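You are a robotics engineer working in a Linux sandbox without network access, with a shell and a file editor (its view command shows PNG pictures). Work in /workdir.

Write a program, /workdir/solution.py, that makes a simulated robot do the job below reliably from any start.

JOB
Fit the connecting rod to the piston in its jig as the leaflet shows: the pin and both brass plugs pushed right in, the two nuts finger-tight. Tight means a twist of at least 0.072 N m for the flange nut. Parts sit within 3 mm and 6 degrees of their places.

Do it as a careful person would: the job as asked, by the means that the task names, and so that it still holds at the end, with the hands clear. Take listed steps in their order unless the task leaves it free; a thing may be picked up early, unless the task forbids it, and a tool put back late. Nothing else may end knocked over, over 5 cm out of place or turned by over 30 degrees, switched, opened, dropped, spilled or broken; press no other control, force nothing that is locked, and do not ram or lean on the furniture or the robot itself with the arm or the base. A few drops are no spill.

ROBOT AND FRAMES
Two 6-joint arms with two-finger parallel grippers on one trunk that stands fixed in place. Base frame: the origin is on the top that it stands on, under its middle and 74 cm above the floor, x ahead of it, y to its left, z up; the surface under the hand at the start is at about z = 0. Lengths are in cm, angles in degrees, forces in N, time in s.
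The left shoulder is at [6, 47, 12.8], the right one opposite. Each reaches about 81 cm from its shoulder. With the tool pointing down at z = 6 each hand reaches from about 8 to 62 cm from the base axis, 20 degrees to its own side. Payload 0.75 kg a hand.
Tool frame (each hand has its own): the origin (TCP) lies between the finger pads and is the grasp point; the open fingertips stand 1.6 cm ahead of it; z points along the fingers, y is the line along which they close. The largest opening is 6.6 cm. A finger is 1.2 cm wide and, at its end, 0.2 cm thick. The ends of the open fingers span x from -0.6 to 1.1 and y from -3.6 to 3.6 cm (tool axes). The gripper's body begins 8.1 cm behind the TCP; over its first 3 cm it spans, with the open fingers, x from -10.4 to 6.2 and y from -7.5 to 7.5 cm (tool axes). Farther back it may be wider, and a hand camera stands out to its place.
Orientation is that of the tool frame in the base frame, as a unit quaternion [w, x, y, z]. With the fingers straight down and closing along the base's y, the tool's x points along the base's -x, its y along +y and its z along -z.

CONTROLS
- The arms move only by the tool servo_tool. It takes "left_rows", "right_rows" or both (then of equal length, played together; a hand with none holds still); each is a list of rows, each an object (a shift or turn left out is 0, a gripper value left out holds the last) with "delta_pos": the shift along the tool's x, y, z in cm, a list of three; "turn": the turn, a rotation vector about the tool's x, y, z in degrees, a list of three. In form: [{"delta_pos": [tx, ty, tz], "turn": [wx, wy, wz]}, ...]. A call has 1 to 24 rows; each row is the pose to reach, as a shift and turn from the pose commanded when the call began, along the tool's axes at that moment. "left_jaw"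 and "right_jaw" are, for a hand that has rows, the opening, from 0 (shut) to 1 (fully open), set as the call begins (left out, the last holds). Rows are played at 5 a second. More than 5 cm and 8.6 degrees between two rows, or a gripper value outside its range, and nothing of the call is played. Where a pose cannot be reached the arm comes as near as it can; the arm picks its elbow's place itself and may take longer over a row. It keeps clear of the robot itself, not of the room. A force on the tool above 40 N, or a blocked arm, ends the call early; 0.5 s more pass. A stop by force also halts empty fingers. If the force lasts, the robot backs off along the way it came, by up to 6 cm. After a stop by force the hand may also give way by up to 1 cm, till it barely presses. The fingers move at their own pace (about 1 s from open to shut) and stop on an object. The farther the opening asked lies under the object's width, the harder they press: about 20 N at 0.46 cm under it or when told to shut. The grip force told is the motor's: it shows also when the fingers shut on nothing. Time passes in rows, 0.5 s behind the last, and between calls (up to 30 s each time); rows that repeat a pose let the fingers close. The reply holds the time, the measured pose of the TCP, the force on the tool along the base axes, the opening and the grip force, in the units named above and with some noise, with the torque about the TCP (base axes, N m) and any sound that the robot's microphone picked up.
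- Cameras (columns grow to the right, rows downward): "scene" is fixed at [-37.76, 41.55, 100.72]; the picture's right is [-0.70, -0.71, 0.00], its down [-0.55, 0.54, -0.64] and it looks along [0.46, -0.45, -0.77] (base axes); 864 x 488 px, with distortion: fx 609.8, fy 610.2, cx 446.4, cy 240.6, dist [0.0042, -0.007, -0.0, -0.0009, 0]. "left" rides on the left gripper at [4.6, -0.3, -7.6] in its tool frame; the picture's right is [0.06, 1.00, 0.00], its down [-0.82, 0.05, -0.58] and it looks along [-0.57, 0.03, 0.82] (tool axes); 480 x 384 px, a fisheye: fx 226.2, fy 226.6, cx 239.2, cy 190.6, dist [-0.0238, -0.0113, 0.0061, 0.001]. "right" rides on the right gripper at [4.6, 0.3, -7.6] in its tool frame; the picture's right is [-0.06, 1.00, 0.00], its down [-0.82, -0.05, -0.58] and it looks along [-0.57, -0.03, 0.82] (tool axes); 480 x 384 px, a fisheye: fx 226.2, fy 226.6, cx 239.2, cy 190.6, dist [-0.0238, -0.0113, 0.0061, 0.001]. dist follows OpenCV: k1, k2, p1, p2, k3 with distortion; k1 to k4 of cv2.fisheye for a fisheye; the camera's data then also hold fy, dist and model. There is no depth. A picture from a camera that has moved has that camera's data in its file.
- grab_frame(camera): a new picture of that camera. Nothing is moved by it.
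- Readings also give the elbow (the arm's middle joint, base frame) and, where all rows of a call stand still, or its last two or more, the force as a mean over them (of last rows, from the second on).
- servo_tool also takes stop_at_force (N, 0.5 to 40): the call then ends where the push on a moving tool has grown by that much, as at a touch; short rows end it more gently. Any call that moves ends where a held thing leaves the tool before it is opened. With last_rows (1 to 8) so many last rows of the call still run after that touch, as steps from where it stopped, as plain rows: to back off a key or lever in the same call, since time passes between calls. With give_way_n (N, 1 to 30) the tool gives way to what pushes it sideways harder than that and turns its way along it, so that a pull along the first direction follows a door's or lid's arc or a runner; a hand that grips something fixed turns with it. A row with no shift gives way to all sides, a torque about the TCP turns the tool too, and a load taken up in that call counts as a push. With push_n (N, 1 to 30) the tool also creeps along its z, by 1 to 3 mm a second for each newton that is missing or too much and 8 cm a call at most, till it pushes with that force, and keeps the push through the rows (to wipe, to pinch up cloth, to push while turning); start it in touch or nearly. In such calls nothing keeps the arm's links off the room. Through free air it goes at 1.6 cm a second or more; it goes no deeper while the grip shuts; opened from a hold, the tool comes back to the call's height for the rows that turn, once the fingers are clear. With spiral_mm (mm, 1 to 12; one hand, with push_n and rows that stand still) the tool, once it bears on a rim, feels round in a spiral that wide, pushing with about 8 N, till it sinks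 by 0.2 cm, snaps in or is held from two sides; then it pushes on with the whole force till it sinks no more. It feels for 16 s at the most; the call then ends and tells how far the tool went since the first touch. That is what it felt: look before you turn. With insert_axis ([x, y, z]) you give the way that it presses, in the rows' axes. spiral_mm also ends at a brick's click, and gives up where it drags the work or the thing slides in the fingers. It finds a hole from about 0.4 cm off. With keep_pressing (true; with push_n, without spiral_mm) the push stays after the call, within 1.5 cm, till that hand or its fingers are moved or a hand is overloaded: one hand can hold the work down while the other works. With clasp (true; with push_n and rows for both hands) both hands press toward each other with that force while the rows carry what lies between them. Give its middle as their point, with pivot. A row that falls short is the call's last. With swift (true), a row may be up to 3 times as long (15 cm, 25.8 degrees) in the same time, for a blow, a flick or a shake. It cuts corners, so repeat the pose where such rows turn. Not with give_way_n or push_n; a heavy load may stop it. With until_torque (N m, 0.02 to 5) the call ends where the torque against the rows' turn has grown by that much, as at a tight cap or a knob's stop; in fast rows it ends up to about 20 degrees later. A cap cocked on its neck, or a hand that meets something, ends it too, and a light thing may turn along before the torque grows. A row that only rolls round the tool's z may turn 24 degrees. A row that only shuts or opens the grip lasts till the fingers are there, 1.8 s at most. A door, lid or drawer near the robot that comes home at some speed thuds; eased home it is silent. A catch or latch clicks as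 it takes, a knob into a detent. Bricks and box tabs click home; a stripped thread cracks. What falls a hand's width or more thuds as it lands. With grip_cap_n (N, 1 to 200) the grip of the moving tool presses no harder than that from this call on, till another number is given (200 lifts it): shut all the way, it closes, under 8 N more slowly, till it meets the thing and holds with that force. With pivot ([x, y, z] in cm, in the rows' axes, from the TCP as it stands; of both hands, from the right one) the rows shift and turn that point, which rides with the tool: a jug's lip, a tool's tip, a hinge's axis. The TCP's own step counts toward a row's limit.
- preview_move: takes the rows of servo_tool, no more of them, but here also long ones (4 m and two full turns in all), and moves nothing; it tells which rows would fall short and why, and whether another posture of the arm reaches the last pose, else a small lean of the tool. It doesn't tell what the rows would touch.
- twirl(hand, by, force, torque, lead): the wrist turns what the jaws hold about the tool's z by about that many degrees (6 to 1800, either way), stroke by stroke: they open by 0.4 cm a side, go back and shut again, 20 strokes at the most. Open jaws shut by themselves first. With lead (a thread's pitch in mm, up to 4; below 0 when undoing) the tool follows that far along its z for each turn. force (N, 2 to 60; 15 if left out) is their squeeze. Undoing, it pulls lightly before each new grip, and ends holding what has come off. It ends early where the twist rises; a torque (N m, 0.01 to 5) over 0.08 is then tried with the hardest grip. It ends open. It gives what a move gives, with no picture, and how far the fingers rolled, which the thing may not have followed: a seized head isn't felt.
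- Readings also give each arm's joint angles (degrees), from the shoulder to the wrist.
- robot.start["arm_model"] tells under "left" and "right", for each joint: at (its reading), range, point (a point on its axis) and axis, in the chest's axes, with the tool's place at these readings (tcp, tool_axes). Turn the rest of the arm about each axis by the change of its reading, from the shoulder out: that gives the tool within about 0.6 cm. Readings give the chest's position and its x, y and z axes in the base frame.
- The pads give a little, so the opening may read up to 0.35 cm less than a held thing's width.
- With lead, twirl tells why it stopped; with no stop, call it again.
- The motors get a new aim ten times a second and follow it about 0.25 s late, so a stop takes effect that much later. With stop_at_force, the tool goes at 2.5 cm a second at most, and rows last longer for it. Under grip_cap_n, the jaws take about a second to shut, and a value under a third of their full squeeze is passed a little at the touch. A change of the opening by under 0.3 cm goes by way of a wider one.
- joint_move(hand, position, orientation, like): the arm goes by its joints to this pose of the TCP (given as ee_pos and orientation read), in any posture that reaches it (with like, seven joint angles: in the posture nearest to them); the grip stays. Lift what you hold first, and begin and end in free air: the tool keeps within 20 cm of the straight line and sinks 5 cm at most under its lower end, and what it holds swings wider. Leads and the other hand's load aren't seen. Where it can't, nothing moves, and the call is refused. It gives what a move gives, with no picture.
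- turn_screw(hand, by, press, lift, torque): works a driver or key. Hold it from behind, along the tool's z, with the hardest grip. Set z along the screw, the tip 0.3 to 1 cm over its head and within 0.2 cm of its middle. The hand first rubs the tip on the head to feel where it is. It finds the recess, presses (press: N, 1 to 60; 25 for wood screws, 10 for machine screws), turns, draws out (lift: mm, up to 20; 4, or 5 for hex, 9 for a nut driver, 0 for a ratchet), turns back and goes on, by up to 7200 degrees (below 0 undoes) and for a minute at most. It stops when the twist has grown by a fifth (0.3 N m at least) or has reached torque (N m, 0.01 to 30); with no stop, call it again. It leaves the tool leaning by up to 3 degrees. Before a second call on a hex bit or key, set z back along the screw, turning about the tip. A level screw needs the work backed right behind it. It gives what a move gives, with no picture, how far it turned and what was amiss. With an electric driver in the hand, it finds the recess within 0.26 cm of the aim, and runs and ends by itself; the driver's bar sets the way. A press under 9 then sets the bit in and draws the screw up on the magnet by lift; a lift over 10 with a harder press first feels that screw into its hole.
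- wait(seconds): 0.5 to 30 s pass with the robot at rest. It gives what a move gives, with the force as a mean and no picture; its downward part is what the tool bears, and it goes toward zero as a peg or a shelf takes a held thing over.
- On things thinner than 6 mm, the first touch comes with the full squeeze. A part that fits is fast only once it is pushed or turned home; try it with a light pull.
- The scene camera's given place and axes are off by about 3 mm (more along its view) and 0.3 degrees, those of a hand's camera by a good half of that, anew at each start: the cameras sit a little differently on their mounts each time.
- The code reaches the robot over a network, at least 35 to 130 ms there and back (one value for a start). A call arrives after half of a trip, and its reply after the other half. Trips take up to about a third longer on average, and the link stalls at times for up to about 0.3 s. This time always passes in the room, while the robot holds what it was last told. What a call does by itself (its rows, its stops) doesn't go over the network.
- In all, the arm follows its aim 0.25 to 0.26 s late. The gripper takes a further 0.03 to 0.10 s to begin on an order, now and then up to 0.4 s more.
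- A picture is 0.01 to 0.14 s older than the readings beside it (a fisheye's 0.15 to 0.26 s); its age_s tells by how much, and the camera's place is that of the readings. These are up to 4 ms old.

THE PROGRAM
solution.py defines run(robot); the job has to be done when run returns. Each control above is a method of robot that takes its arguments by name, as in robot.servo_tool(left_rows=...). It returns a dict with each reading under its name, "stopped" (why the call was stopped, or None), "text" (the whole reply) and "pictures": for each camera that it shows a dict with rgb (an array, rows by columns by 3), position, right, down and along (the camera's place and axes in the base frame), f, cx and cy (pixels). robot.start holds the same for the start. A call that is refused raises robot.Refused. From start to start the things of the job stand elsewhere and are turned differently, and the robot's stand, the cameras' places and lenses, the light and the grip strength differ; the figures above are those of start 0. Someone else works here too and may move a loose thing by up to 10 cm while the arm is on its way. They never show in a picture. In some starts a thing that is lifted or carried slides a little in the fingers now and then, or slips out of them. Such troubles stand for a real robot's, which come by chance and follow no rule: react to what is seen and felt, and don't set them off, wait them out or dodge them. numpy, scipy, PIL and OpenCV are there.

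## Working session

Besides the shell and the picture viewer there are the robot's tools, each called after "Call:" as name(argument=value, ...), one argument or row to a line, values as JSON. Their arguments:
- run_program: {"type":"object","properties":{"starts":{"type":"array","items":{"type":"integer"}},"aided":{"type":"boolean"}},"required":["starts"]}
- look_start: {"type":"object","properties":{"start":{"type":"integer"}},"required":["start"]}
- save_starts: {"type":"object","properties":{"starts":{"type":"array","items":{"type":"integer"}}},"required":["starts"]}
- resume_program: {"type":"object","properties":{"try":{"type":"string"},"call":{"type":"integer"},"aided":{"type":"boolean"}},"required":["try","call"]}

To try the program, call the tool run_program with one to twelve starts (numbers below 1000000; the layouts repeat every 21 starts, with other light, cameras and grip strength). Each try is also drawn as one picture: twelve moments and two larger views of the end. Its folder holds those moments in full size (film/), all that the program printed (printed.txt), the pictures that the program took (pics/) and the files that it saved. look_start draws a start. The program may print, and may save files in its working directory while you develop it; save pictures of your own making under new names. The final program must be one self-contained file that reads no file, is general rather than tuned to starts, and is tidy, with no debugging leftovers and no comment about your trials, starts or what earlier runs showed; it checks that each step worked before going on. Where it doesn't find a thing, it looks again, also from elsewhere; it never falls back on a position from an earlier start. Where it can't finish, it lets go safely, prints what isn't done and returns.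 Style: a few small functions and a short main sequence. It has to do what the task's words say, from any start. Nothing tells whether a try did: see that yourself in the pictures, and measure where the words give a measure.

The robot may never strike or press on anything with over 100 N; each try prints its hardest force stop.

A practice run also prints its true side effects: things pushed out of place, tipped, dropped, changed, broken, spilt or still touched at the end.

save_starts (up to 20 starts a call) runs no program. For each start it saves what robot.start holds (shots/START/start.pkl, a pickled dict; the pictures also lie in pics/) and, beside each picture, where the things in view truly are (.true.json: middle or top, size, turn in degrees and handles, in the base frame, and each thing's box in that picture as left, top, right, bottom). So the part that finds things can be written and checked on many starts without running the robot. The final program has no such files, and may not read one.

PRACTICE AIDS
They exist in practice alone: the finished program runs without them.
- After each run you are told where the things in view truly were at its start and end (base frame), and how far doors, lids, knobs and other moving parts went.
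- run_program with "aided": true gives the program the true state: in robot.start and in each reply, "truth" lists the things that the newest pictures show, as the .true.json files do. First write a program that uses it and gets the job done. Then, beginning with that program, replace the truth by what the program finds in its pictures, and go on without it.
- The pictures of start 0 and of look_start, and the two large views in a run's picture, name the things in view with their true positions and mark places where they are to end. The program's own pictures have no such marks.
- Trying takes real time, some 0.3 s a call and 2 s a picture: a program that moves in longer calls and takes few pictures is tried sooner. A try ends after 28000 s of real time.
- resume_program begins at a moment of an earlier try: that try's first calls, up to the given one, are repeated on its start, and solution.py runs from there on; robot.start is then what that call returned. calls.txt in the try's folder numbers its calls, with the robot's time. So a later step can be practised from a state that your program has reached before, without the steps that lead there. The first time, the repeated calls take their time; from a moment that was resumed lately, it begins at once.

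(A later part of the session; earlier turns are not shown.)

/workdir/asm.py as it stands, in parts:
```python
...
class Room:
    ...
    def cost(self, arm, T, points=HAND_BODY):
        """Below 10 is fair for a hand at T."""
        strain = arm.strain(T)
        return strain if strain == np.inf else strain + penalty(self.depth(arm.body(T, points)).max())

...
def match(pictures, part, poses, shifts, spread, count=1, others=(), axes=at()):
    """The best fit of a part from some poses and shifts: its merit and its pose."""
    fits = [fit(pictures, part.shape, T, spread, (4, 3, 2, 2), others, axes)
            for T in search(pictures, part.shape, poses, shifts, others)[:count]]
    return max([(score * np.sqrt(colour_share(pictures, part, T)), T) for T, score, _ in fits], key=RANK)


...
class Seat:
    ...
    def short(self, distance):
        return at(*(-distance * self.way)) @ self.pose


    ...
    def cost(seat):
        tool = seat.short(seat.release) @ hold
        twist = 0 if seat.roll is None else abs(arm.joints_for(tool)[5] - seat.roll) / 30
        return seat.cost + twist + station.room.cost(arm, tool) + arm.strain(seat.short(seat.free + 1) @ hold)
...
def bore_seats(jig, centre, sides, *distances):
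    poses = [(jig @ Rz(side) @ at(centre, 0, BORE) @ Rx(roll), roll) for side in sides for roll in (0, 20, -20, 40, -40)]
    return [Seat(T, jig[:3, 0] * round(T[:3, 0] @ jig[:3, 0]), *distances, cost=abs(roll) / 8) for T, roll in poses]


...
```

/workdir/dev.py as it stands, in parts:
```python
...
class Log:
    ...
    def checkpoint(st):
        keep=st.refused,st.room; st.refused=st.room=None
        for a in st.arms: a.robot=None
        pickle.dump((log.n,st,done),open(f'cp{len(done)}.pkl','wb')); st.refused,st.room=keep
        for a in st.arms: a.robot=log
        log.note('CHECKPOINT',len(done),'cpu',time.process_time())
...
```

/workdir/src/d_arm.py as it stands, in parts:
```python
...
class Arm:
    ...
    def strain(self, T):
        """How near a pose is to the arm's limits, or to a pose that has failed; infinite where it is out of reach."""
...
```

```bash
cd /workdir; grep -E "choose|TROUBLE|inserted|STEP|route [0-9]+ [0-9]{2}" runs/039_start76/log.txt | cut -c1-200 | sed -E 's/ +/ /g' | head -40; echo; grep -h "examine nut" runs/03[789]_*/log.txt | sed -E 's/ +/ /g; s/\[ /[/' | awk '{print $5,$6,$7,$8}' | sort | head -12;  for p in "rod cap" mandrel "connecting rod"; do echo $p; grep -h "examine $p" runs/03[789]_*/log.txt | sed -E 's/ +/ /g; s/\[ /[/; s/.*examine [a-z ]+//; s/TRUE.*//' | sort | awk '{printf "%s | ", $0} END {print ""}' | cut -c1-1500; done
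```

```text
[35 53s] === STEP connecting rod
[41 79s] choose connecting rod 0.07 ('left', 0, False, False)
[74 142s] inserted connecting rod 0.5 (0, 0) [-0.06 0.45 -1.79] [0.03 0. 0.54] TRUE [([15.7, 0.0, 13.7], 90.0, 7)]
[91 168s] inserted connecting rod 1.09 (0.1, 0) [ 0.03 0.38 -1.26] [ 0.12 -0.01 1.13] TRUE [([15.9, 0.0, 14.2], 89.0, 2)]
[112 197s] inserted connecting rod 0.11 (-0.1, 0) [-0.08 0.51 -2.22] [-0. 0.14 0.16] TRUE [([16.0, 0.0, 13.3], 90.0, 1)]
[119 212s] === STEP pin
[125 228s] choose pin 14.3 ('left', 2, False, array([35.5, 9.5, 0.8, 0. , 0. , 60. ]))
[151 277s] inserted pin 0.04 (0, 0) [ 0.45 0.11 -0.26] [-0.06 0.12 0.14] TRUE [([34.6, 9.1, 0.9], 60.0, 2)]
[159 297s] choose pin 4.31 ('left', 1, False, False)
[172 316s] route 10 22.35 1.04
[180 333s] TROUBLE pin the left arm was stopped: stopped in row 2 (left hand): the force on the tool passed its limit at 42 N (the readings are from after the stop); the commanded pose is now the meas
[196 356s] inserted pin 0.2 (0, 0) [-0.73 0.24 0.1 ] [0.22 0.24 0.23] TRUE [([34.8, 5.4, 1.0], 60.0, 40)]
[205 379s] choose pin 4.81 ('left', 0, False, False)
[235 430s] inserted pin -0.01 (0, 0) [-2.97 -0.06 -0.04] [-2.34 -0.05 -0.05] TRUE [([16.0, 2.5, 7.2], 90.0, 18)]
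[254 455s] === STEP plug
[276 532s] choose plug 0.39 ('left', 0, False, False)
[303 582s] inserted plug 0.45 (0, 0) [-1.34 0.02 -0.38] [-0.65 0.04 -0.06] TRUE [([16.0, 2.5, 7.2], 86.0, 50), ([3.4, 34.5, 0.7], 129.0, 20)]
[311 592s] inserted plug 0.58 (0.1, 0) [-1.47 -0. -0.43] [-0.78 0.01 -0.11] TRUE [([15.9, 2.6, 7.2], 89.0, 50), ([3.4, 34.5, 0.7], 129.0, 20)]
[320 606s] inserted plug 0.58 (-0.1, 0) [-1.47 -0. -0.32] [-0.78 0.01 -0.01] TRUE [([15.9, 2.6, 7.2], 90.0, 50), ([3.4, 34.5, 0.7], 129.0, 20)]
[336 632s] inserted plug 0.13 (0, 0.1) [-1.06 -0.07 -0.41] [-0.33 -0.06 -0.1 ] TRUE [([16.0, 2.2, 7.2], 86.0, 50), ([3.4, 34.5, 0.7], 129.0, 20)]
[350 650s] === STEP plug
[358 670s] choose plug 55.29 ('left', 30, False, array([ 4. , -15. , 0.8 , 155.88, 90. , 0. ]))
[358 670s] route 8 19.58 0.81
[381 713s] inserted plug -0.01 (0, 0) [ 0.01 -0.01 -0.22] [-0.01 -0.01 -0.09] TRUE [([16.0, 1.9, 7.2], 90.0, 53), ([3.3, -15.1, 0.9], -120.0, 7)]
[392 744s] choose plug 0.0 ('right', 0, False, False)
[416 782s] inserted plug 0.24 (0, 0) [-1.04 -0.03 -0.26] [-0.44 -0.04 -0.07] TRUE [([16.0, 2.1, 7.2], 89.0, 53), ([16.0, -2.2, 7.2], -90.0, 12)]
[452 850s] === STEP rod shell
[460 878s] choose rod shell 14.01 ('right', 27, False, array([ 4. , -15. , 1.55, 0. , 0. , 0. ]))
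[461 884s] TROUBLE rod shell the right arm was stopped: out of reach
[468 908s] choose rod shell 18.14 ('right', 26, False, array([ 4. , -15. , 1.55, 0. , 0. , 0. ]))
[489 942s] inserted rod shell -0.02 (0, 0) [ 0.11 -0.01 -0.61] [-0.06 0.12 0.08] TRUE [([3.3, -15.2, 1.0], 0.0, 2)]
[498 967s] choose rod shell 0.01 ('right', 0, False, False)
[510 988s] route 17 15.54 0.62
[519 1004s] inserted rod shell 0.06 (0, 0) [-0.09 1.21 -0.54] [-0.09 0. 0.56] TRUE [([16.1, -0.1, 17.1], 90.0, 4)]
[529 1023s] === STEP mandrel
[536 1042s] choose mandrel 0.07 ('right', 0, False, False)
[562 1089s] inserted mandrel 0.05 (0, 0) [-0.08 0.8 -0.55] [-0.08 0.01 0.1 ] TRUE [([16.0, -0.1, 17.3], 90.0, 9)]
[572 1109s] === STEP rod cap
[579 1129s] choose rod cap 0.02 ('right', 0, False, False)
[607 1180s] inserted rod cap 0.02 (0, 0) [-0.07 0.37 1.81] [-0.08 0.01 0.82] TRUE [([16.0, 0.0, 19.1], -90.0, 1)]

0.06 [-0.16 0.23 -0.29
0.07 [-0.1 -0.39 -0.12
0.32 [0.08 0.1 -0.02
0.33 [-0.04 -0.07 -0.03
0.33 [0.06 0.03 -0.03
0.34 [-0.14 -0.08 0.02
0.34 [0.05 0.13 0.01
0.35 [-0. -0.03 0.03
0.35 [-0.09 0.13 0.02
0.35 [0.02 0.1 -0.09
0.35 [0.03 0.01 -0.04
0.35 [0.05 0.08 -0.05
rod cap
0.31 [-0.02 0.09 -0.04 -0.54 0.97 -0.2 ]  | 0.31 [0.07 -0.1 0.07 0.49 -1.08 -0.67]  | 0.32 [0.04 -0.1 0. -0.3 -0.69 0.38]  | 0.33 [-0. 0.12 -0. -0.11 -0.09 0.15]  | 0.33 [-0.06 0.11 -0.02 0.18 1.16 0.45]  | 0.34 [-0.06 0.11 0.06 -0.13 -0.35 -0.35]  | 0.34 [0.07 0.07 -0.12 0.22 -1.43 0.08]  | 0.34 [0.09 0.03 0.01 -0.22 -1.03 -0.07]  | 0.35 [-0. 0.05 -0.05 0.26 0.56 -0.38]  | 0.35 [-0.13 0.03 0.03 0.38 0.41 0.1 ]  | 0.35 [0.01 0.1 0.07 0.09 0.2 -0.05]  | 0.35 [0.04 0.09 -0.07 -0.19 -0.19 -0.05]  | 0.36 [-0.01 0.04 0.02 0.43 0.41 0.02]  | 0.36 [-0.02 0.05 -0.02 0.01 0.27 0.43]  | 0.36 [-0.09 0.04 0.06 0.32 1.13 -0.26]  | 0.37 [-0.01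 0.11 -0.09 -0.14 0.1 -0. ]  | 0.37 [-0.04 -0.05 0.01 -0.25 1.5 -0.28]  | 0.37 [0.07 -0.05 -0.11 -0.07 -2.65 0. ]  | 0.38 [-0.13 -0.05 -0.01 -0.16 1.82 -0.06]  | 0.38 [0.22 0.04 -0.01 -0.01 -2.46 0.84]  | 0.39 [0.09 0.01 -0.04 0.07 -0.47 0.22]  | 
mandrel
0.31 [0.01 0.01 0.05 11.14 -0.63 0.19]  | 0.32 [-0.1 -0.01 0.05 11.35 -0.03 0.68]  | 0.34 [-0. -0.06 -0.03 -13.88 -0.74 0.37]  | 0.34 [-0.01 0.05 0.03 -12.53 -0.31 0.67]  | 0.35 [0.02 0.03 0.07 11.22 0.23 -0.23]  | 0.36 [-0.07 0.13 0.11 -0.91 -0.35 0.17]  | 0.37 [0.01 0.01 0.07 11.82 -0.14 -0.33]  | 0.38 [-0.07 0.07 0.01 -3.1 -0.67 0.59]  | 0.38 [0.1 -0. 0.04 -3.15 -0.21 -0.32]  | 0.39 [-0. 0.05 0.11 11.11 -0.13 -0.13]  | 0.39 [-0.04 0.06 0.06 9.69 -0.08 -0.22]  | 0.39 [-0.05 -0.03 0.1 0.32 -1.36 1.76]  | 0.39 [-0.05 0.09 -0.01 -15.88 0.17 0.35]  | 0.39 [0.03 -0.1 0.07 16.61 0.13 0.01]  | 0.4 [-0.02 0.11 0.11 11.46 0.35 0.44]  | 0.41 [0. 0.09 0.09 -2.84 -0.68 0.2 ]  | 0.43 [-0.04 0.11 0.11 -1.84 -0.54 0.46]  | 0.44 [-0.02 0.05 0.11 13.71 -1.09 0.11]  | 0.45 [0.04 0.09 0.06 10.1 -0.47 0.39]  | 0.46 [-0.03 0.05 0.08 -3.34 -0.3 0.21]  | 0.48 [0.02 -0.04 -0. -11.47 0.42 0.04]  | 
connecting rod
0.06 [-0.49 1.2 -0.31 -12.05 -2.22 0.88]  | 0.17 [-0.03 0.03 -0.1 -0.36 -0.27 0.79]  | 0.17 [-0.03 0.14 0.01 -0.68 -0.2 0.04]  | 0.18 [-0.03 0.1 -0.04 -1.13 -0.35 -0.48]  | 0.19 [-0. 0.05 0.07 0.19 -0.37 0.05]  | 0.19 [-0.01 0.07 0.04 -0.72 -0.41 0.87]  | 0.19 [-0.02 0.01 -0.02 -0.04 -0.48 0.91]  | 0.19 [-0.03 0.04 0.05 -0.43 -0.59 0.67]  | 0.19 [0.01 -0.01 -0.05 -0.6 0.42 -0.64]  | 0.2 [-0.02 0.16 0.11 -0.27 0.05 -0.33]  | 0.2 [-0.11 0.08 0.17 -0.92 -0.2 0.43]  | 0.2 [0.01 0.06 0.08 0.04 -0.9 0.93]  | 0.2 [0.01 0.14 0.04 -0.85 -0.49 0.73]  | 0.21 [-0.01 0.02 -0.09 -0.22 0.23 0.1 ]  | 0.21 [-0.01 0.05 0.03 -0.36 0.25 -0.39]  | 0.21 [-0.01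 0.05 0.1 -0.89 -0.12 -0.49]  | 0.21 [-0.01 0.07 0.02 -0.49 0.11 0.31]  | 0.21 [-0.03 0.02 0.11 -0.01 -0.53 0.61]  | 0.21 [-0.03 0.05 -0. -0.27 0.05 -0.47]  | 0.21 [-0.1 0.06 0.08 0.41 -0.8 0.85]  | 0.21 [0. 0.04 -0.02 -0.38 0.21 -0.09]  | 0.21 [0.08 -0. -0.06 -1.57 -1.4 0.32]  | 0.22 [-0.02 0.03 0.15 0.02 -0.01 -0.27]  | 0.22 [-0.11 0.03 0.1 0.27 -0.14 0.16]  | 0.22 [0. -0.02 0.04 -1.27 -0.22 0.3 ]  | 0.22 [0.02 0.04 0.06 -0.01 0.13 -0.14]  | 0.22 [0.06 0.01 0.06 -1.03 -0.58 -0.74]  | 0.23 [-0.04 -0.01 0.12 0.07 -0.22 0.32]  | 0.23 [-0.05 -0.06 0.1 -0.12 -0.07 0.08]  | 0.23 [-0.06 0.06 0.03 -0.05 -0.15 0.55]  | 0.23 [-0.07 0.04 0.01 -0.58 -0.14 0.12]  | 0.23 [0.03 0.11 0. -0.52 -1.04 0.22]  | 0.24 [-0.01 -0.01 0.03 -0.6 0.14 -0.51]  | 0.24 [-0.01 0.01 0.13 -0.24 0.51 0.37]  | 0.24 [-0.05 0.05 0.05 -0.52 0.08 0.09]  | 0.24 [0.01 0.07 0.03 -0.
```

```bash
cd /workdir; for s in 53 54; do echo == $s; grep -E "choose|TROUBLE|inserted|STEP|gripped|pushed|!!|last look" runs/039_start$s/log.txt | cut -c1-190 | sed -E 's/ +/ /g; s/TRUE//' | grep -v "torque grew"; done | head -150
```

```text
== 53
[35 56s] === STEP connecting rod
[39 73s] choose connecting rod 1.18 ('right', 0, False, False)
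[42 84s] last look connecting rod 0.35 [-0.03 0.04 -0.02] [0.15 0.8 0.27]  [([4.4, -18.3, 9.0], 79.0, 0)]
[50 97s] gripped connecting rod 1.9 [-0.13 0.08 -0.06 0.4 0.27 -0.17]
[69 124s] inserted connecting rod 0.04 (0, 0) [-0.02 0.33 -2.23] [-0.05 0.02 0.09]  [([19.0, -5.0, 13.3], 90.0, 1)]
[75 134s] === STEP pin
[93 195s] choose pin 5.44 ('right', 1, False, False)
[96 210s] last look pin 0.04 [-1.07 -0.51 0. ] [0.04 0.11 2.8 ]  [([41.1, -24.2, 0.8], 1.0, 12)]
[96 210s] TROUBLE pin the pin is no longer there
[191 542s] !! servo_tool ['left hand out of reach, approached as far as the arm can: row 18 (row 18: joint 6 at its end (1 is at the shoulder); short by 2.5 cm and 0.0 degrees)']
[249 705s] choose pin 10.0 ('right', 2, False, array([ 32. , -4.5, 0.8, 0. , 0. , -30. ]))
[252 724s] last look pin 0.46 [-0.2 -0.06 -0.01] [-0.01 0.12 -1.72]  [([41.1, -24.2, 0.8], 1.0, 12)]
[261 737s] gripped pin 1.51 [-0.01 -0.05 -0.11 -0.03 0.21 -0.33]
[275 760s] inserted pin -0.01 (0, 0) [ 0.38 0.1 -0.37] [-0.04 0.1 0.09]  [([31.8, -5.1, 1.1], 149.0, 10)]
[284 784s] choose pin 0.0 ('right', 0, False, False)
[286 793s] last look pin 0.35 [-0.23 0.08 -0.03] [-0.37 -0.73 -0.35]  [([31.7, -5.4, 0.8], 149.0, 12)]
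[294 805s] gripped pin 1.52 [ 0.04 -0.06 -0.06 0.35 0.22 -0.06]
[308 832s] inserted pin 2.25 (0, 0) [-5.09 -0.06 -0.13] [-4.6 -0.07 -0.09]  [([19.1, -9.7, 7.2], 90.0, 11)]
[317 845s] inserted pin 1.49 (0.1, 0) [-4.29 -0.02 -0.4 ] [-3.85 -0.03 -0.35]  [([19.2, -8.9, 7.1], 94.0, 13)]
[327 862s] inserted pin 2.23 (-0.1, 0) [-4.99 -0.09 -0.33] [-4.58 -0.1 -0.21]  [([19.3, -9.7, 7.1], 92.0, 17)]
[341 880s] inserted pin 0.14 (0, 0.1) [-2.87 -0.1 -0.29] [-2.49 -0.11 -0.08]  [([19.0, -7.5, 7.2], 90.0, 16)]
[345 886s] pushed pin 0 0.16 4.46 inf  [([19.0, -7.5, 7.2], 90.0, 16)] [([19.0, -7.5, 7.2], 90.0, 16)] [([19.0, -5.0, 7.1], 90.0, 0)]
[359 905s] pushed pin 1 0.2 2.52 0.04  [([19.0, -5.7, 7.2], 91.0, 13)] [([19.0, -5.7, 7.2], 91.0, 13)] [([19.0, -5.0, 7.1], 90.0, 0)]
[359 905s] === STEP plug
[375 953s] choose plug 0.0 ('right', 0, False, False)
[378 966s] last look plug 0.34 [ 0.04 -0. -0.01] [ 0.2 0.41 -0.63]  [([23.0, -24.4, 0.7], -140.0, 20), ([20.9, -38.1, 0.7], -24.0, 20)]
[387 980s] gripped plug 1.46 [-0.01 -0.03 0. 0.09 0.2 0.2 ]
[402 1001s] inserted plug 0.14 (0, 0) [-1.05 -0.01 -0.28] [-0.34 -0.02 -0.11]  [([23.0, -24.4, 0.7], -140.0, 20), ([19.0, -7.1, 7.2], -90.0, 11)]
[406 1005s] pushed plug 0 0.27 3.14 inf  [([23.0, -24.4, 0.7], -140.0, 20), ([19.0, -7.1, 7.2], -90.0, 11)] [([19.0, -4.3, 7.2], 90.0, 21)] [([19.0, -5.0, 7.1], 90.0, 0)]
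[416 1021s] pushed plug 1 0.25 3.0 0.0  [([23.0, -24.4, 0.7], -140.0, 20), ([19.0, -6.8, 7.2], -91.0, 10)] [([19.0, -4.3, 7.2], 90.0, 21)] [([19.0, -5.0, 7.1], 90.0, 0)]
[416 1021s] === STEP plug
[430 1067s] choose plug 10.0 ('right', 6, False, array([ 35.5 , -4.5 , 0.68, -145.57, 84.04, 25.67]))
[433 1080s] last look plug 0.26 [-0. -0.02 -0.01] [ 0.31 -0.36 0.33]  [([23.0, -24.4, 0.7], -140.0, 20), ([19.0, -6.8, 7.2], -91.0, 10)]
[443 1097s] gripped plug 1.44 [-0. -0.02 0.03 0.2 0.3 0.2 ]
[456 1117s] inserted plug -0.14 (0, 0) [-1.05 -0.18 0.15] [-0.14 -0.19 0.1 ]  [([35.5, -5.2, 1.1], 120.0, 25), ([19.0, -6.8, 7.2], -91.0, 10)]
[464 1132s] choose plug 0.0 ('left', 0, False, False)
[467 1146s] last look plug 0.28 [ 0.12 -0.17 -0.01] [-0.42 -0.22 -0.64]  [([35.7, -5.5, 0.7], 120.0, 20), ([19.0, -6.8, 7.2], -91.0, 10)]
[477 1164s] gripped plug 0.0 [-0.19 -0.12 0.05 0.33 -0.42 -0.05]
[479 1167s] TROUBLE plug the plug was not gripped well
[486 1187s] choose plug 5.58 ('left', 1, False, False)
[489 1201s] last look plug 0.3 [ 0.16 -0.26 -0.02] [-0.63 -0.27 0.32]  [([36.2, -5.9, 0.7], 112.0, 31), ([19.0, -6.8, 7.2], -91.0, 10)]
[500 1220s] gripped plug 1.45 [-0.02 0.14 -0.37 -0.03 0.36 -0.24]
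[515 1244s] inserted plug 0.23 (0, 0) [-1.06 -0.09 -0.61] [-0.43 -0.08 -0.1 ]  [([19.0, -2.7, 7.2], 90.0, 58), ([19.0, -7.2, 7.2], -90.0, 10)]
[519 1251s] pushed plug 0 0.35 3.42 inf  [([19.0, -2.6, 7.2], 90.0, 58), ([19.0, -7.2, 7.2], -90.0, 10)] [([19.0, -5.4, 7.2], 90.0, 34)] [([19.0, -5.0, 7.1], 90.0, 0)]
[530 1266s] pushed plug 1 0.31 2.96 0.05  [([19.0, -3.2, 7.2], 90.0, 60), ([19.0, -7.2, 7.2], -90.0, 10)] [([19.0, -5.4, 7.2], 90.0, 34)] [([19.0, -5.0, 7.1], 90.0, 0)]
[533 1276s] pushed plug 0 0.28 3.2 inf  [([19.0, -3.2, 7.2], 90.0, 60), ([19.0, -7.2, 7.2], -90.0, 10)] [([19.0, -5.4, 7.2], 90.0, 34)] [([19.0, -5.0, 7.1], 90.0, 0)]
[545 1294s] pushed plug 1 0.23 3.01 -0.09  [([19.0, -3.1, 7.2], 90.0, 60), ([19.0, -6.7, 7.2], -90.0, 8)] [([19.0, -4.9, 7.2], 90.0, 31)] [([19.0, -5.0, 7.1], 90.0, 0)]
[549 1301s] === STEP rod shell
[556 1319s] choose rod shell 0.0 ('right', 3, False, False)
[558 1325s] last look rod shell 0.44 [ 0.01 -0.02 -0.03] [-0.02 0.02 1.21]  [([13.7, 8.4, 0.8], 104.0, 0)]
[567 1340s] gripped rod shell 1.82 [ 0.08 0.05 0.03 -0.2 -0.14 -0.56]
[581 1364s] inserted rod shell 0.02 (0, 0) [ 0.02 -0.38 -0.58] [ 0.02 -0.02 0.52]  [([19.0, -5.0, 16.9], -90.0, 0)]
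[591 1383s] === STEP mandrel
[598 1406s] choose mandrel 7.58 ('right', 0, False, False)
[603 1423s] last look mandrel 0.4 [-0.21 0.1 0.08] [-0.16 -0.07 -0.06]  [([7.0, 10.7, 1.7], 118.0, 0)]
[618 1444s] gripped mandrel 2.73 [ 0.2 -0.14 0.03 0.67 0.41 -0.32]
[633 1469s] inserted mandrel -0.01 (0, 0) [-0.11 0.67 -0.46] [-0.12 -0.04 0.04]  [([19.1, -5.1, 17.2], -90.0, 1)]
[643 1488s] === STEP rod cap
[650 1511s] choose rod cap 10.05 ('left', 3, False, array([ 35.5, -4.5, 0. , 0. , 0. , 150. ]))
[652 1518s] last look rod cap 0.38 [-0.14 -0.26 -0.05] [-0.25 0.14 -0.81]  [([32.5, 12.3, 1.1], -24.0, 0)]
[660 1530s] gripped rod cap 1.89 [-0.13 -0.02 0.05 0.05 0.13 0.16]
[672 1547s] inserted rod cap -0.13 (0, 0) [-0.03 0.75 1.01] [-0.02 -0.1 -0.03]  [([35.4, -4.9, 1.1], -30.0, 0)]
[681 1570s] choose rod cap 0.05 ('right', 0, False, False)
[683 1579s] last look rod cap 0.42 [ 0.01 -0.03 -0.03] [-0.36 0.3 0. ]  [([35.4, -4.9, 1.1], -30.0, 0)]
[693 1595s] gripped rod cap 1.89 [-0.03 -0.04 -0.19 0.26 -0.31 -0.08]
[696 1600s] !! servo_tool ['stopped in row 8 (right hand): the held thing left the tool; the commanded pose is now the measured one']
[696 1600s] TROUBLE rod cap the right arm was stopped: stopped in row 8 (right hand): the held thing left the tool; the commanded pose is now the measured one
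[716 1664s] choose rod cap 60.63 ('right', 17, 'FETCH', array([ 32. , -4.5 , 2.27, -97.58, -151.12, 0.37]))
[720 1696s] last look rod cap 0.22 [-0. -0.03 -0.01] [-1.02 -0.31 -0.27]  [([36.0, -8.8, 1.1], 114.0, 180)]
[728 1708s] gripped rod cap 1.9 [ 0.05 -0.13 -0.16 0.21 0.4 -0.34]
[739 1731s] inserted rod cap 0.06 (0, 0) [-0.19 -0.45 1.53] [-0.13 0.07 -0.16]  [([31.9, -5.1, 1.2], -121.0, 179)]
[763 1821s] choose rod cap 20.36 ('right', 9, False, array([ 32.95, 1.95, 3.5 , 52.38, -90.73, -90.73]))
[766 1850s] last look rod cap 0.24 [ 0.06 -0.04 0.04] [-0.27 -0.16 -0.44]  [([31.9, -5.1, 1.2], -121.0, 179)]
[773 1861s] gripped rod cap 1.89 [-0.04 -0.1 -0.01 0.24 0.3 -0.54]
[775 1863s] TROUBLE rod cap the rod cap has slipped out
[798 1950s] choose rod cap 20.35 ('right', 9, False, array([ 32.95, 1.95, 3.5 , 52.38, -90.73, -90.73]))
[801 1980s] last look rod cap 0.21 [ 0.09 -0.11 -0.01] [-0.68 -0.36 -0.69]  [([30.8, -6.0, 1.1], -125.0, 180)]
[810 1994s] gripped rod cap 1.89 [ 0.06 0.05 -0.09 0.14 0.35 -0.15]
[822 2014s] inserted rod cap -0.04 (0, 0) [ 0.13 -2.35 0.94] [ 0.1 0.06 -0.05]  [([32.0, 1.6, 3.6], 59.0, 90)]
[831 2036s] choose rod cap 30.04 ('left', 15, False, array([ 33.1 , -4.5 , 0.92, -127.28, 0. , 127.28]))
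[834 2050s] last look rod cap 0.38 [ 0.15 -0.29 -0.05] [-0.62 -0.09 0.54]  [([30.4, -1.1, 1.0], 93.0, 90)]
[843 2064s] gripped rod cap 2.18 [ 0.09 -0. -0.11 0.04 0.15 0.18]
[856 2083s] inserted rod cap -0.06 (0, 0) [ 0.69 -2.89 1.25] [-0.04 -0.04 0.09]  [([31.6, -5.0, 1.1], 74.0, 90)]
[866 2110s] choose rod cap 20.0 ('right', 14, False, array([ 31.45, -5.45, 3.5 , -87.75, 23.51, -23.51]))
[868 2124s] last look rod cap 0.29 [-0.04 0.34 -0.02] [ 0.37 0.15 -0.09]  [([31.6, -5.0, 1.0], -179.0, 90)]
[878 2139s] gripped rod cap 2.21 [ 0.17 0.07 -0.17 -0.04 0.46 0.05]
[889 2158s] inserted rod cap 0.01 (0, 0) [-0.12 -1.97 1.1 ] [-0.09 -0.11 -0.04]  [([31.9, -5.2, 3.9], -31.0, 90)]
[913 2241s] choose rod cap 10.11 ('left', 5, False, array([ 35.5, -4.5, 0. , 0. , 0. , 150. ]))
[916 2268s] last look rod cap 0.28 [ 0. -0.19 0.02] [-0.77 -0.32 -1.55]  [([31.8, -5.3, 3.5], -31.0, 90)]
[925 2282s] gripped rod cap 1.87 [ 0.14 -0.18 -0.18 0.53 0.09 -0.01]
[938 2305s] inserted rod cap -0.08 (0, 0) [0.08 0.86 1.25] [ 0.08 -0.17 0.02]  [([35.4, -4.8, 1.1], 150.0, 0)]
[947 2328s] choose rod cap 0.06 ('right', 0, False, False)
[949 2336s] last look rod cap 0.42 [-0.01 0.02 -0.04] [-0.23 0.31 0.12]  [([35.4, -4.8, 1.1], 150.0, 0)]
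[957 2349s] gripped rod cap 1.9 [ 0.06 -0.02 0. 0.25 -0.09 -0.08]
[972 2372s] inserted rod cap 0.02 (0, 0) [0.04 0.54 1.78] [0.03 0.01 0.82]  [([19.0, -5.1, 19.1], 90.0, 1)]
[982 2391s] === STEP nut
[989 2413s] choose nut 11.81 ('left', 0, False, array([32. , -4.5 , 0.25, -3.93, 14.65, 29.83]))
[993 2428s] last look nut 0.37 [ 0.19 -0.15 -0.01] [0.1 0.36 0.79]  [([25.5, 4.8, 0.5], -15.0, 0), ([36.1, 26.2, 0.5], 150.0, 0)]
[1001 2440s] gripped nut 1.19 [ 0.07 0.02 0.04 0.12 -0.02 -0.09]
[1015 2462s] inserted nut -0.09 (0, 0) [ 0.42 -0.09 0.43] [ 0.11 -0.08 0.04]  [([32.0, -5.0, 0.7], -60.0, 16), ([36.1, 26.2, 0.5], 150.0, 0)]
[1025 2490s] choose nut 0.0 ('right', 0, False, False)
[1027 2496s] last look nut 0.39 [ 0.03 0. -0.01] [-0.11 -0. 1.04]  [([32.0, -5.1, 0.5], -61.0, 0), ([36.1, 26.2, 0.5], 150.0, 0)]
[1036 2510s] gripped nut 1.23 [ 0.03 -0.02 0. -0.09 -0.16 -0.21]
[1055 2538s] inserted nut 0.24 (0, 0) [ 0.29 -0.01 1.11] [-0.03 -0.03 0.74]  [([16.4, -5.1, 20.7], 90.0, 0), ([36.1, 26.2, 0.5], 150.0, 0)]
[1119 2668s] === STEP nut
[1126 2688s] choose nut 11.8 ('left', 0, False, array([32. , -4.5 , 0.25, -3.93, 14.65, 29.83]))
[1128 2696s] last look nut 0.33 [-0.01 -0.02 0. ] [-0.34 0.3 -1.47]  [([16.4, -5.0, 19.9], 73.0, 0), ([36.1, 26.2, 0.5], 150.0, 0)]
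[1137 2709s] gripped nut 1.23 [-0.03 -0.01 -0.04 -0.08 0.03 0.02]
[1151 2731s] inserted nut -0.08 (0, 0) [0.26 0. 0.38] [ 0.09 -0. 0.05]  [([16.4, -5.0, 19.9], 73.0, 0), ([31.9, -5.0, 0.8], -119.0, 14)]
[1161 2759s] choose nut 0.0 ('right', 0, False, False)
[1163 2766s] last look nut 0.4 [-0.01 0. -0. ] [-0.03 0.09 -0.09]  [([16.4, -5.0, 19.9], 73.0, 0), ([31.8, -5.0, 0.5], -120.0, 0)]
[1172 2780s] gripped nut 1.24 [ 0.02 0.06 -0.1 -0.22 0.07 0.25]
[1194 2814s] inserted nut 0.17 (0, 0) [0.23 0.09 0.97] [-0.04 0.08 0.67]  [([16.5, -5.0, 19.9], 73.0, 1), ([21.6, -5.0, 20.7], 30.0, 1)]
[1261 2947s] pushed plug 0 0.32 3.08 inf  [([19.0, -3.0, 7.2], 90.0, 60), ([19.0, -6.7, 7.2], -91.0, 8)] [([19.0, -4.8, 7.2], 90.0, 26)] [([19.0, -5.0, 7.1], 90.0, 0)]
[1272 2963s] pushed plug 1 0.32 3.0 0.01  [([19.0, -3.2, 7.2], 90.0, 59), ([19.0, -6.8, 7.2], -90.0, 8)] [([19.0, -5.0, 7.2], 90.0, 26)] [([19.0, -5.0, 7.1], 90.0, 0)]
[1275 2972s] pushed plug 0 0.25 3.02 inf  [([19.0, -3.2, 7.2], 90.0, 59), ([19.0, -6.8, 7.2], -90.0, 8)] [([19.0, -5.0, 7.2], 90.0, 26)] [([19.0, -5.0, 7.1], 90.0, 0)]
[1285 2988s] pushed plug 1 0.25 3.0 0.05  [([19.0, -3.2, 7.2], 90.0, 59), ([19.0, -6.8, 7.2], -90.0, 8)] [([19.0, -5.0, 7.2], 90.0, 26)] [([19.0, -5.0, 7.1], 90.0, 0)]
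== 54
[35 56s] === STEP connecting rod
[40 78s] choose connecting rod 0.01 ('left', 0, False, False)
[43 90s] last look connecting rod 0.4 [-0.11 -0.03 0. ] [-0.09 -0.3 0.24]  [([33.8, 17.9, 9.0], -59.0, 0)]
[51 103s] gripped connecting rod 1.9 [-0.1 -0.05 -0.04 -0.24 -0.08 -0.11]
[70 130s] inserted connecting rod 0.02 (0, 0) [ 0.02 0.41 -2.21] [0.01 0.03 0.07]  [([16.0, 0.0, 13.3], -90.0, 0)]
[77 146s] === STEP pin
[91 190s] choose pin 8.21 ('left', 0, False, False)
[93 196s] last look pin 0.23 [ 0.08 0.09 -0.01] [-0.02 0.02 0.18]  [([13.4, 15.0, 1.2], -144.0, 13)]
[103 212s] gripped pin 1.46 [ 0.09 -0.07 -0.05 -0.11 0.11 0.43]
[119 233s] inserted pin 0.05 (0, 0) [-3.16 0.01 0.06] [-2.4 -0. -0.14]  [([16.1, 2.5, 7.2], -91.0, 16)]
[123 238s] pushed pin 0 0.29 4.32 inf  [([16.1, 2.3, 7.2], -92.0, 17)] [([16.1, 2.3, 7.2], -92.0, 17)] [([16.0, 0.0, 7.1], -92.0, 0)]
[139 260s] pushed pin 1 0.3 2.51 0.04  [([16.0, 0.6, 7.2], -92.0, 28)] [([16.0, 0.6, 7.2], -92.0, 28)] [([16.0, 0.0, 7.1], -92.0, 0)]
[139 260s] === STEP plug
[155 315s] choose plug 26.03 ('left', 19, False, array([ 28.5 , -1. , 1. , 23.51, -87.75, 23.51]))
[157 349s] last look plug 0.31 [-0.1 0.05 -0.01] [ 0.24 -0.07 0.05]  [([22.1, 10.5, 1.0], -106.0, 90), ([12.8, 32.5, 0.7], 114.0, 20)]
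[167 366s] gripped plug 1.42 [ 0.05 0.2 -0.06 -0.35 0.47 0.27]
[181 393s] inserted plug 0.04 (0, 0) [-0.58 -0.07 -0.58] [ 0.14 -0.07 0. ]  [([28.4, -1.4, 1.1], -176.0, 88), ([12.8, 32.5, 0.7], 114.0, 20)]
[189 409s] choose plug 13.0 ('right', 25, False, array([ 32. , -1. , 0.8, -0. , -0. , -90. ]))
[193 429s] last look plug 0.37 [-0.11 0.08 -0.01] [0.65 0.22 0.01]  [([28.2, -1.1, 1.0], 176.0, 90), ([12.8, 32.5, 0.7], 114.0, 20)]
[204 444s] gripped plug 1.42 [ 0.26 -0.06 -0.14 0.02 0.64 0.25]
[217 471s] inserted plug -0.08 (0, 0) [-0.25 0.03 -0.52] [-0.14 0.03 0.02]  [([32.0, -1.1, 0.9], 90.0, 102), ([12.8, 32.5, 0.7], 114.0, 20)]
[226 497s] choose plug 0.0 ('left', 0, False, False)
[229 511s] last look plug 0.33 [ 0.1 0.09 -0.01] [-0.47 0.03 -2.01]  [([32.0, -1.3, 0.7], 90.0, 101), ([12.8, 32.5, 0.7], 114.0, 20)]
[239 529s] gripped plug 1.42 [-0.11 0.02 0.05 -0.25 -0.26 0.04]
[251 547s] inserted plug 0.44 (0, 0) [-1.44 0.1 -0.21] [-0.64 0.1 -0.01]  [([16.2, 2.4, 7.2], 88.0, 102), ([12.8, 32.5, 0.7], 114.0, 20)]
[262 563s] inserted plug 0.48 (0.1, 0) [-1.47 0.1 -0.39] [-0.68 0.09 -0.19]  [([16.2, 2.4, 7.2], 88.0, 101), ([12.8, 32.5, 0.7], 114.0, 20)]
[275 584s] inserted plug 0.44 (-0.1, 0) [-1.45 0.12 -0.17] [-0.65 0.12 0.03]  [([16.2, 2.5, 7.2], 88.0, 102), ([12.8, 32.5, 0.7], 114.0, 20)]
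[288 603s] inserted plug 0.43 (0, 0.1) [-1.43 0.04 -0.28] [-0.63 0.04 -0.08]  [([16.2, 2.4, 7.2], 88.0, 101), ([12.8, 32.5, 0.7], 114.0, 20)]
[301 623s] inserted plug 0.03 (0, -0.1) [-1.05 0.1 -0.22] [-0.23 0.09 -0.03]  [([16.1, 2.0, 7.2], 88.0, 101), ([12.8, 32.5, 0.7], 114.0, 20)]
[305 627s] pushed plug 0 0.34 3.06 inf  [([16.1, 2.0, 7.2], 87.0, 102), ([12.8, 32.5, 0.7], 114.0, 20)] [([16.0, -0.4, 7.2], -92.0, 34)] [([16.0, 0.0, 7.1], -93.0, 0)]
[317 645s] pushed plug 1 0.33 2.73 -0.03  [([16.1, 1.7, 7.2], 87.0, 105), ([12.8, 32.5, 0.7], 114.0, 20)] [([16.0, -0.4, 7.2], -92.0, 34)] [([16.0, 0.0, 7.1], -93.0, 0)]
```

```bash
cd /workdir; cat > t_seat.py <<'EOF'
from t_hand import *
import os
seen=set()
for d in sorted(glob.glob('runs/03[789]_*'),reverse=True):
    run=os.path.basename(d); s=int(run.split('start')[1])%21
    if s in seen or not os.path.exists(d+'/cp1.pkl'): continue
    seen.add(s); st=checkpoint(run,1); line_=f'L{s:2d} '
    for name,holds,seatsf in (('pin',[g.pose for g in PIN.grips],lambda side:bore_seats(st.jig,0,[side],5.7,2.35,.8)),('plug',[g.pose for g in PLUG.grips],lambda side:bore_seats(st.jig,-1.8,[side],2.8,.2,.3)),('push',PUSHERS,lambda side:bore_seats(st.jig,-2.45,[side],3.5,0))):
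        line_+=name
        for side in (0,180):
            old=[];new=[]
            for arm,hold,seat in product(st.arms,holds,seatsf(side)):
                a=seat.cost+st.room.cost(arm,seat.short(seat.release)@hold); far=seat.short(seat.free+1.5)@hold
                b=st.room.cost(arm,far); o=a+arm.strain(seat.short(seat.free+1)@hold)
                old.append((o,b)); new.append((a+b,b))
            line_+=' %3.0f/%3.0f>%3.0f/%3.0f'%(*min(old),*min(new))
        line_+=' | '
    print(line_)
EOF
python t_seat.py | sort
```

```text
L 0 pin   2/  0>  2/  0   1/  1>  1/  1 | plug   2/  0>  2/  0   1/  1>  1/  1 | push   1/ 55>  2/  0   1/  1>  1/  1 | 
L 1 pin   5/  0>  5/  0   1/  1>  1/  1 | plug   5/  0>  5/  0   1/  1>  1/  1 | push   5/  0>  5/  0   1/  1>  1/  1 | 
L 2 pin   1/  0>  1/  0   1/  1>  1/  1 | plug   1/  0>  1/  0   1/  1>  1/  1 | push   1/  0>  1/  0   1/  1>  1/  1 | 
L 3 pin   0/  0>  0/  0   4/  5>  5/  0 | plug   1/  0>  1/  0   2/ 22>  5/  0 | push   1/  0>  1/  0   2/ 23>  5/  0 | 
L 4 pin   1/  1>  1/  1   2/  0>  2/  0 | plug   1/  1>  1/  1   2/  0>  2/  0 | push   1/  1>  1/  1   2/  0>  2/  0 | 
L 5 pin   0/  0>  0/  0   0/  0>  0/  0 | plug   0/  0>  0/  0   0/  0>  0/  0 | push   0/  0>  0/  0   0/  0>  0/  0 | 
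L 6 pin   1/  0>  1/  0   0/  0>  0/  0 | plug   1/  0>  1/  0   0/  0>  0/  0 | push   1/  0>  1/  0   0/  0>  0/  0 | 
L 7 pin   1/  0>  1/  0   0/  0>  0/  0 | plug   1/  0>  1/  0   0/  0>  0/  0 | push   1/  0>  1/  0   0/  0>  0/  0 | 
L 8 pin   1/  0>  1/  0   0/  0>  0/  0 | plug   1/  0>  1/  0   0/  0>  0/  0 | push   1/  0>  1/  0   0/  0>  0/  0 | 
L 9 pin   1/  0>  1/  0   0/  0>  0/  0 | plug   1/  0>  1/  0   0/  0>  0/  0 | push   1/  0>  1/  0   0/  0>  0/  0 | 
L10 pin   0/  0>  0/  0   2/  0>  2/  0 | plug   0/  0>  0/  0   2/  0>  2/  0 | push   1/  0>  1/  0   2/  0>  2/  0 | 
L11 pin   0/  0>  0/  0   0/  0>  0/  0 | plug   0/  0>  0/  0   0/  0>  0/  0 | push   0/  0>  0/  0   0/  0>  0/  0 | 
L12 pin   1/  0>  1/  0   1/  0>  1/  0 | plug   1/  1>  1/  1   1/  0>  1/  0 | push   1/  1>  1/  1   1/  0>  1/  0 | 
L13 pin   0/  0>  0/  0   3/ 25>  5/  0 | plug   0/  0>  0/  0   5/ 26>  5/  0 | push   0/  0>  0/  0   5/  0>  5/  0 | 
L14 pin   0/  0>  0/  0   0/  0>  0/  0 | plug   0/  0>  0/  0   1/  0>  1/  0 | push   0/  0>  0/  0   1/  0>  1/  0 | 
L15 pin   2/  0>  2/  0   2/  1>  2/  1 | plug   2/  0>  2/  0   2/  1>  2/  1 | push   2/  0>  2/  0   2/  1>  2/  1 | 
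L16 pin   2/  0>  2/  0   1/  1>  1/  1 | plug   2/  0>  2/  0   1/  1>  1/  1 | push   2/  0>  2/  0   1/  1>  1/  1 | 
L17 pin   2/  1>  2/  1   3/ 24> 28/ 24 | plug   2/  0>  2/  0   5/ 26> 13/  5 | push   2/  0>  2/  0   5/ 41> 13/  5 | 
L18 pin   2/  0>  2/  0   0/  0>  0/  0 | plug   2/  0>  2/  0   0/  0>  0/  0 | push   2/  0>  2/  0   0/  0>  0/  0 | 
L19 pin   0/  0>  0/  0   1/  0>  1/  0 | plug   0/  0>  0/  0   1/  4>  5/  4 | push   0/  0>  0/  0   1/  5>  6/  5 | 
```

```bash
cd /workdir; cat > t_force.py <<'EOF'
import glob,re,numpy as np
F=[]
for f in sorted(glob.glob('runs/03[789]_*/log.txt')):
    for l in open(f):
        m=re.match(r'\[(\d+) \d+s\] advance 0.55 \[(.*?)\] \[(.*?)\]',l)
        if m: v=np.array(eval(m[3])); F.append((round(float(np.linalg.norm(v)),1),f[5:16],m[1],v))
F.sort(key=lambda x:-x[0]); print(len(F),np.percentile([f[0] for f in F],[50,90,99]))
for f in F[:14]: print(f)
EOF
python t_force.py; grep -E "choose|TROUBLE|inserted|STEP|gripped|pushed|!!|last look" runs/039_start54/log.txt | cut -c1-190 | sed -E 's/ +/ /g; s/TRUE//' | grep -A22 "STEP mandrel"; grep -E "choose|TROUBLE|inserted|STEP|gripped|pushed|!!|last look" runs/039_start59/log.txt | cut -c1-230 | sed -E 's/ +/ /g; s/TRUE//' | grep -B8 -A3 "not stayed"
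```

```text
881 [2.2  5.6  7.24]
(23.7, '039_start67', '383', array([-0.7,  5.3, 23.1]))
(21.4, '037_start0/', '163', array([-2.1, 19.4,  8.7]))
(11.7, '039_start67', '369', array([ 0. ,  1. , 11.7]))
(9.2, '038_start63', '192', array([ 4.8, -7.8, -1. ]))
(8.4, '038_start50', '457', array([ 1.7, -8.1,  1.5]))
(8.3, '039_start88', '496', array([0.2, 7.8, 2.7]))
(8.1, '039_start88', '483', array([0.9, 7.8, 1.8]))
(7.9, '038_start63', '460', array([ 0.9, -7.5,  2.2]))
(7.4, '039_start52', '381', array([1.2, 7.1, 1.8]))
(7.2, '037_start13', '625', array([1.4, 7. , 0.7]))
(7.2, '038_start63', '434', array([ 0.7, -7.1,  1. ]))
(7.1, '038_start49', '68', array([ 2.9, -6. , -2.4]))
(7.0, '037_start13', '524', array([1.8, 6.7, 0.6]))
(7.0, '037_start19', '685', array([1.1, 6.6, 1.9]))
[494 1036s] === STEP mandrel
[501 1064s] choose mandrel 10.01 ('right', 2, False, array([ 42.5, 6. , 1.7, -0. , -0. , -150. ]))
[503 1071s] last look mandrel 0.51 [ 0.05 -0.05 -0.04] [0.12 0.4 0.35]  [([14.1, -9.6, 1.7], 163.0, 0)]
[511 1084s] gripped mandrel 3.0 [-0.13 0.01 -0.05 0. -0.51 -0.17]
[513 1086s] TROUBLE mandrel the mandrel was not gripped well
[519 1109s] choose mandrel 15.48 ('right', 1, False, array([28.5, -1. , 1.7, 0. , 0. , 90. ]))
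[522 1125s] last look mandrel 0.47 [-0.06 0.01 -0.05] [-0.02 0.05 0.41]  [([13.9, -9.9, 1.7], 163.0, 11)]
[530 1137s] gripped mandrel 2.95 [-0.14 -0.2 -0.04 0.41 0.6 -0.31]
[532 1140s] TROUBLE mandrel the mandrel was not gripped well
[538 1158s] choose mandrel 22.08 ('right', 1, False, array([28.5, -1. , 1.7, 0. , 0. , 90. ]))
[541 1175s] last look mandrel 0.44 [-0.06 0.03 -0.03] [-0.02 0.18 0.35]  [([13.8, -10.0, 1.7], 161.0, 11)]
[551 1190s] gripped mandrel 2.89 [ 0.07 -0.02 -0.04 0.03 -0.07 -0.24]
[553 1193s] TROUBLE mandrel the mandrel was not gripped well
[559 1213s] choose mandrel 7.27 ('right', 0, False, False)
[562 1225s] last look mandrel 0.42 [ 0.1 0.22 -0.04] [ 0.05 0.41 -0.46]  [([13.8, -10.0, 1.7], 153.0, 11)]
[573 1244s] gripped mandrel 2.72 [-0.21 0.07 -0.01 0.01 -0.5 -0.14]
[590 1275s] inserted mandrel 0.06 (0, 0) [-0.17 0.42 -0.72] [-0.18 0.03 0.11]  [([16.0, -0.1, 17.3], -90.0, 28)]
[600 1293s] === STEP rod cap
[607 1317s] choose rod cap 0.06 ('right', 0, False, False)
[609 1325s] last look rod cap 0.47 [-0.01 0.02 -0.03] [-0.39 -0.03 0.58]  [([8.7, -17.0, 1.1], 45.0, 0)]
[618 1338s] gripped rod cap 1.88 [ 0.04 0.05 -0.03 0.03 -0.53 0.34]
[637 1368s] inserted rod cap 0.02 (0, 0) [-0.09 0.56 1.78] [-0.06 0.05 0.82]  [([16.0, -0.1, 19.1], 89.0, 1)]
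[647 1386s] === STEP nut
[228 469s] gripped plug 1.46 [ 0.05 0.11 0.03 0.01 -0.01 0.1 ]
[241 490s] inserted plug 0.45 (0, 0) [-1.26 -0.02 -0.21] [-0.65 -0.02 -0.07]  [([16.1, -2.4, 7.1], -91.0, 12), ([-2.9, 33.4, 0.7], -11.0, 20)]
[251 505s] inserted plug 0.36 (0.1, 0) [-1.11 -0.01 -0.27] [-0.56 -0.01 -0.1 ]  [([16.0, -2.3, 7.2], -92.0, 12), ([-2.9, 33.4, 0.7], -11.0, 20)]
[261 519s] inserted plug 0.39 (-0.1, 0) [-1.1 -0.09 -0.19] [-0.59 -0.09 -0. ]  [([16.0, -2.4, 7.0], -92.0, 17), ([-2.9, 33.4, 0.7], -11.0, 20)]
[272 537s] inserted plug 0.34 (0, 0.1) [-1.13 -0.08 -0.14] [-0.54 -0.08 -0.02]  [([15.9, -2.5, 7.2], -91.0, 11), ([-2.9, 33.4, 0.7], -11.0, 20)]
[282 551s] inserted plug 0.35 (0, -0.1) [-1.07 -0.02 -0.18] [-0.55 -0.02 -0.03]  [([16.1, -2.4, 7.2], -92.0, 10), ([-2.9, 33.4, 0.7], -11.0, 20)]
[286 556s] pushed plug 0 0.08 3.01 inf  [([18.8, -9.2, 1.0], 123.0, 90), ([-2.9, 33.4, 0.7], -11.0, 20)] [([16.0, 0.6, 7.2], -92.0, 6)] [([16.0, 0.0, 7.1], -93.0, 0)]
[297 572s] pushed plug 1 0.08 3.01 -0.0  [([18.8, -9.2, 1.0], 123.0, 90), ([-2.9, 33.4, 0.7], -11.0, 20)] [([16.0, 0.6, 7.2], -92.0, 6)] [([16.0, 0.0, 7.1], -93.0, 0)]
[297 572s] TROUBLE plug the plug has not stayed in the bore
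[303 588s] choose plug 18.1 ('right', 25, False, array([ 32. , -1. , 0.8, -0. , -0. , -90. ]))
[305 597s] last look plug 0.31 [ 0.09 -0.02 -0.02] [ 0.25 -0.4 -0.16]  [([18.8, -9.2, 1.0], 123.0, 90), ([-2.9, 33.4, 0.7], -11.0, 20)]
[316 613s] gripped plug 1.44 [0.13 0.06 0.01 0.13 0.61 0.47]
```

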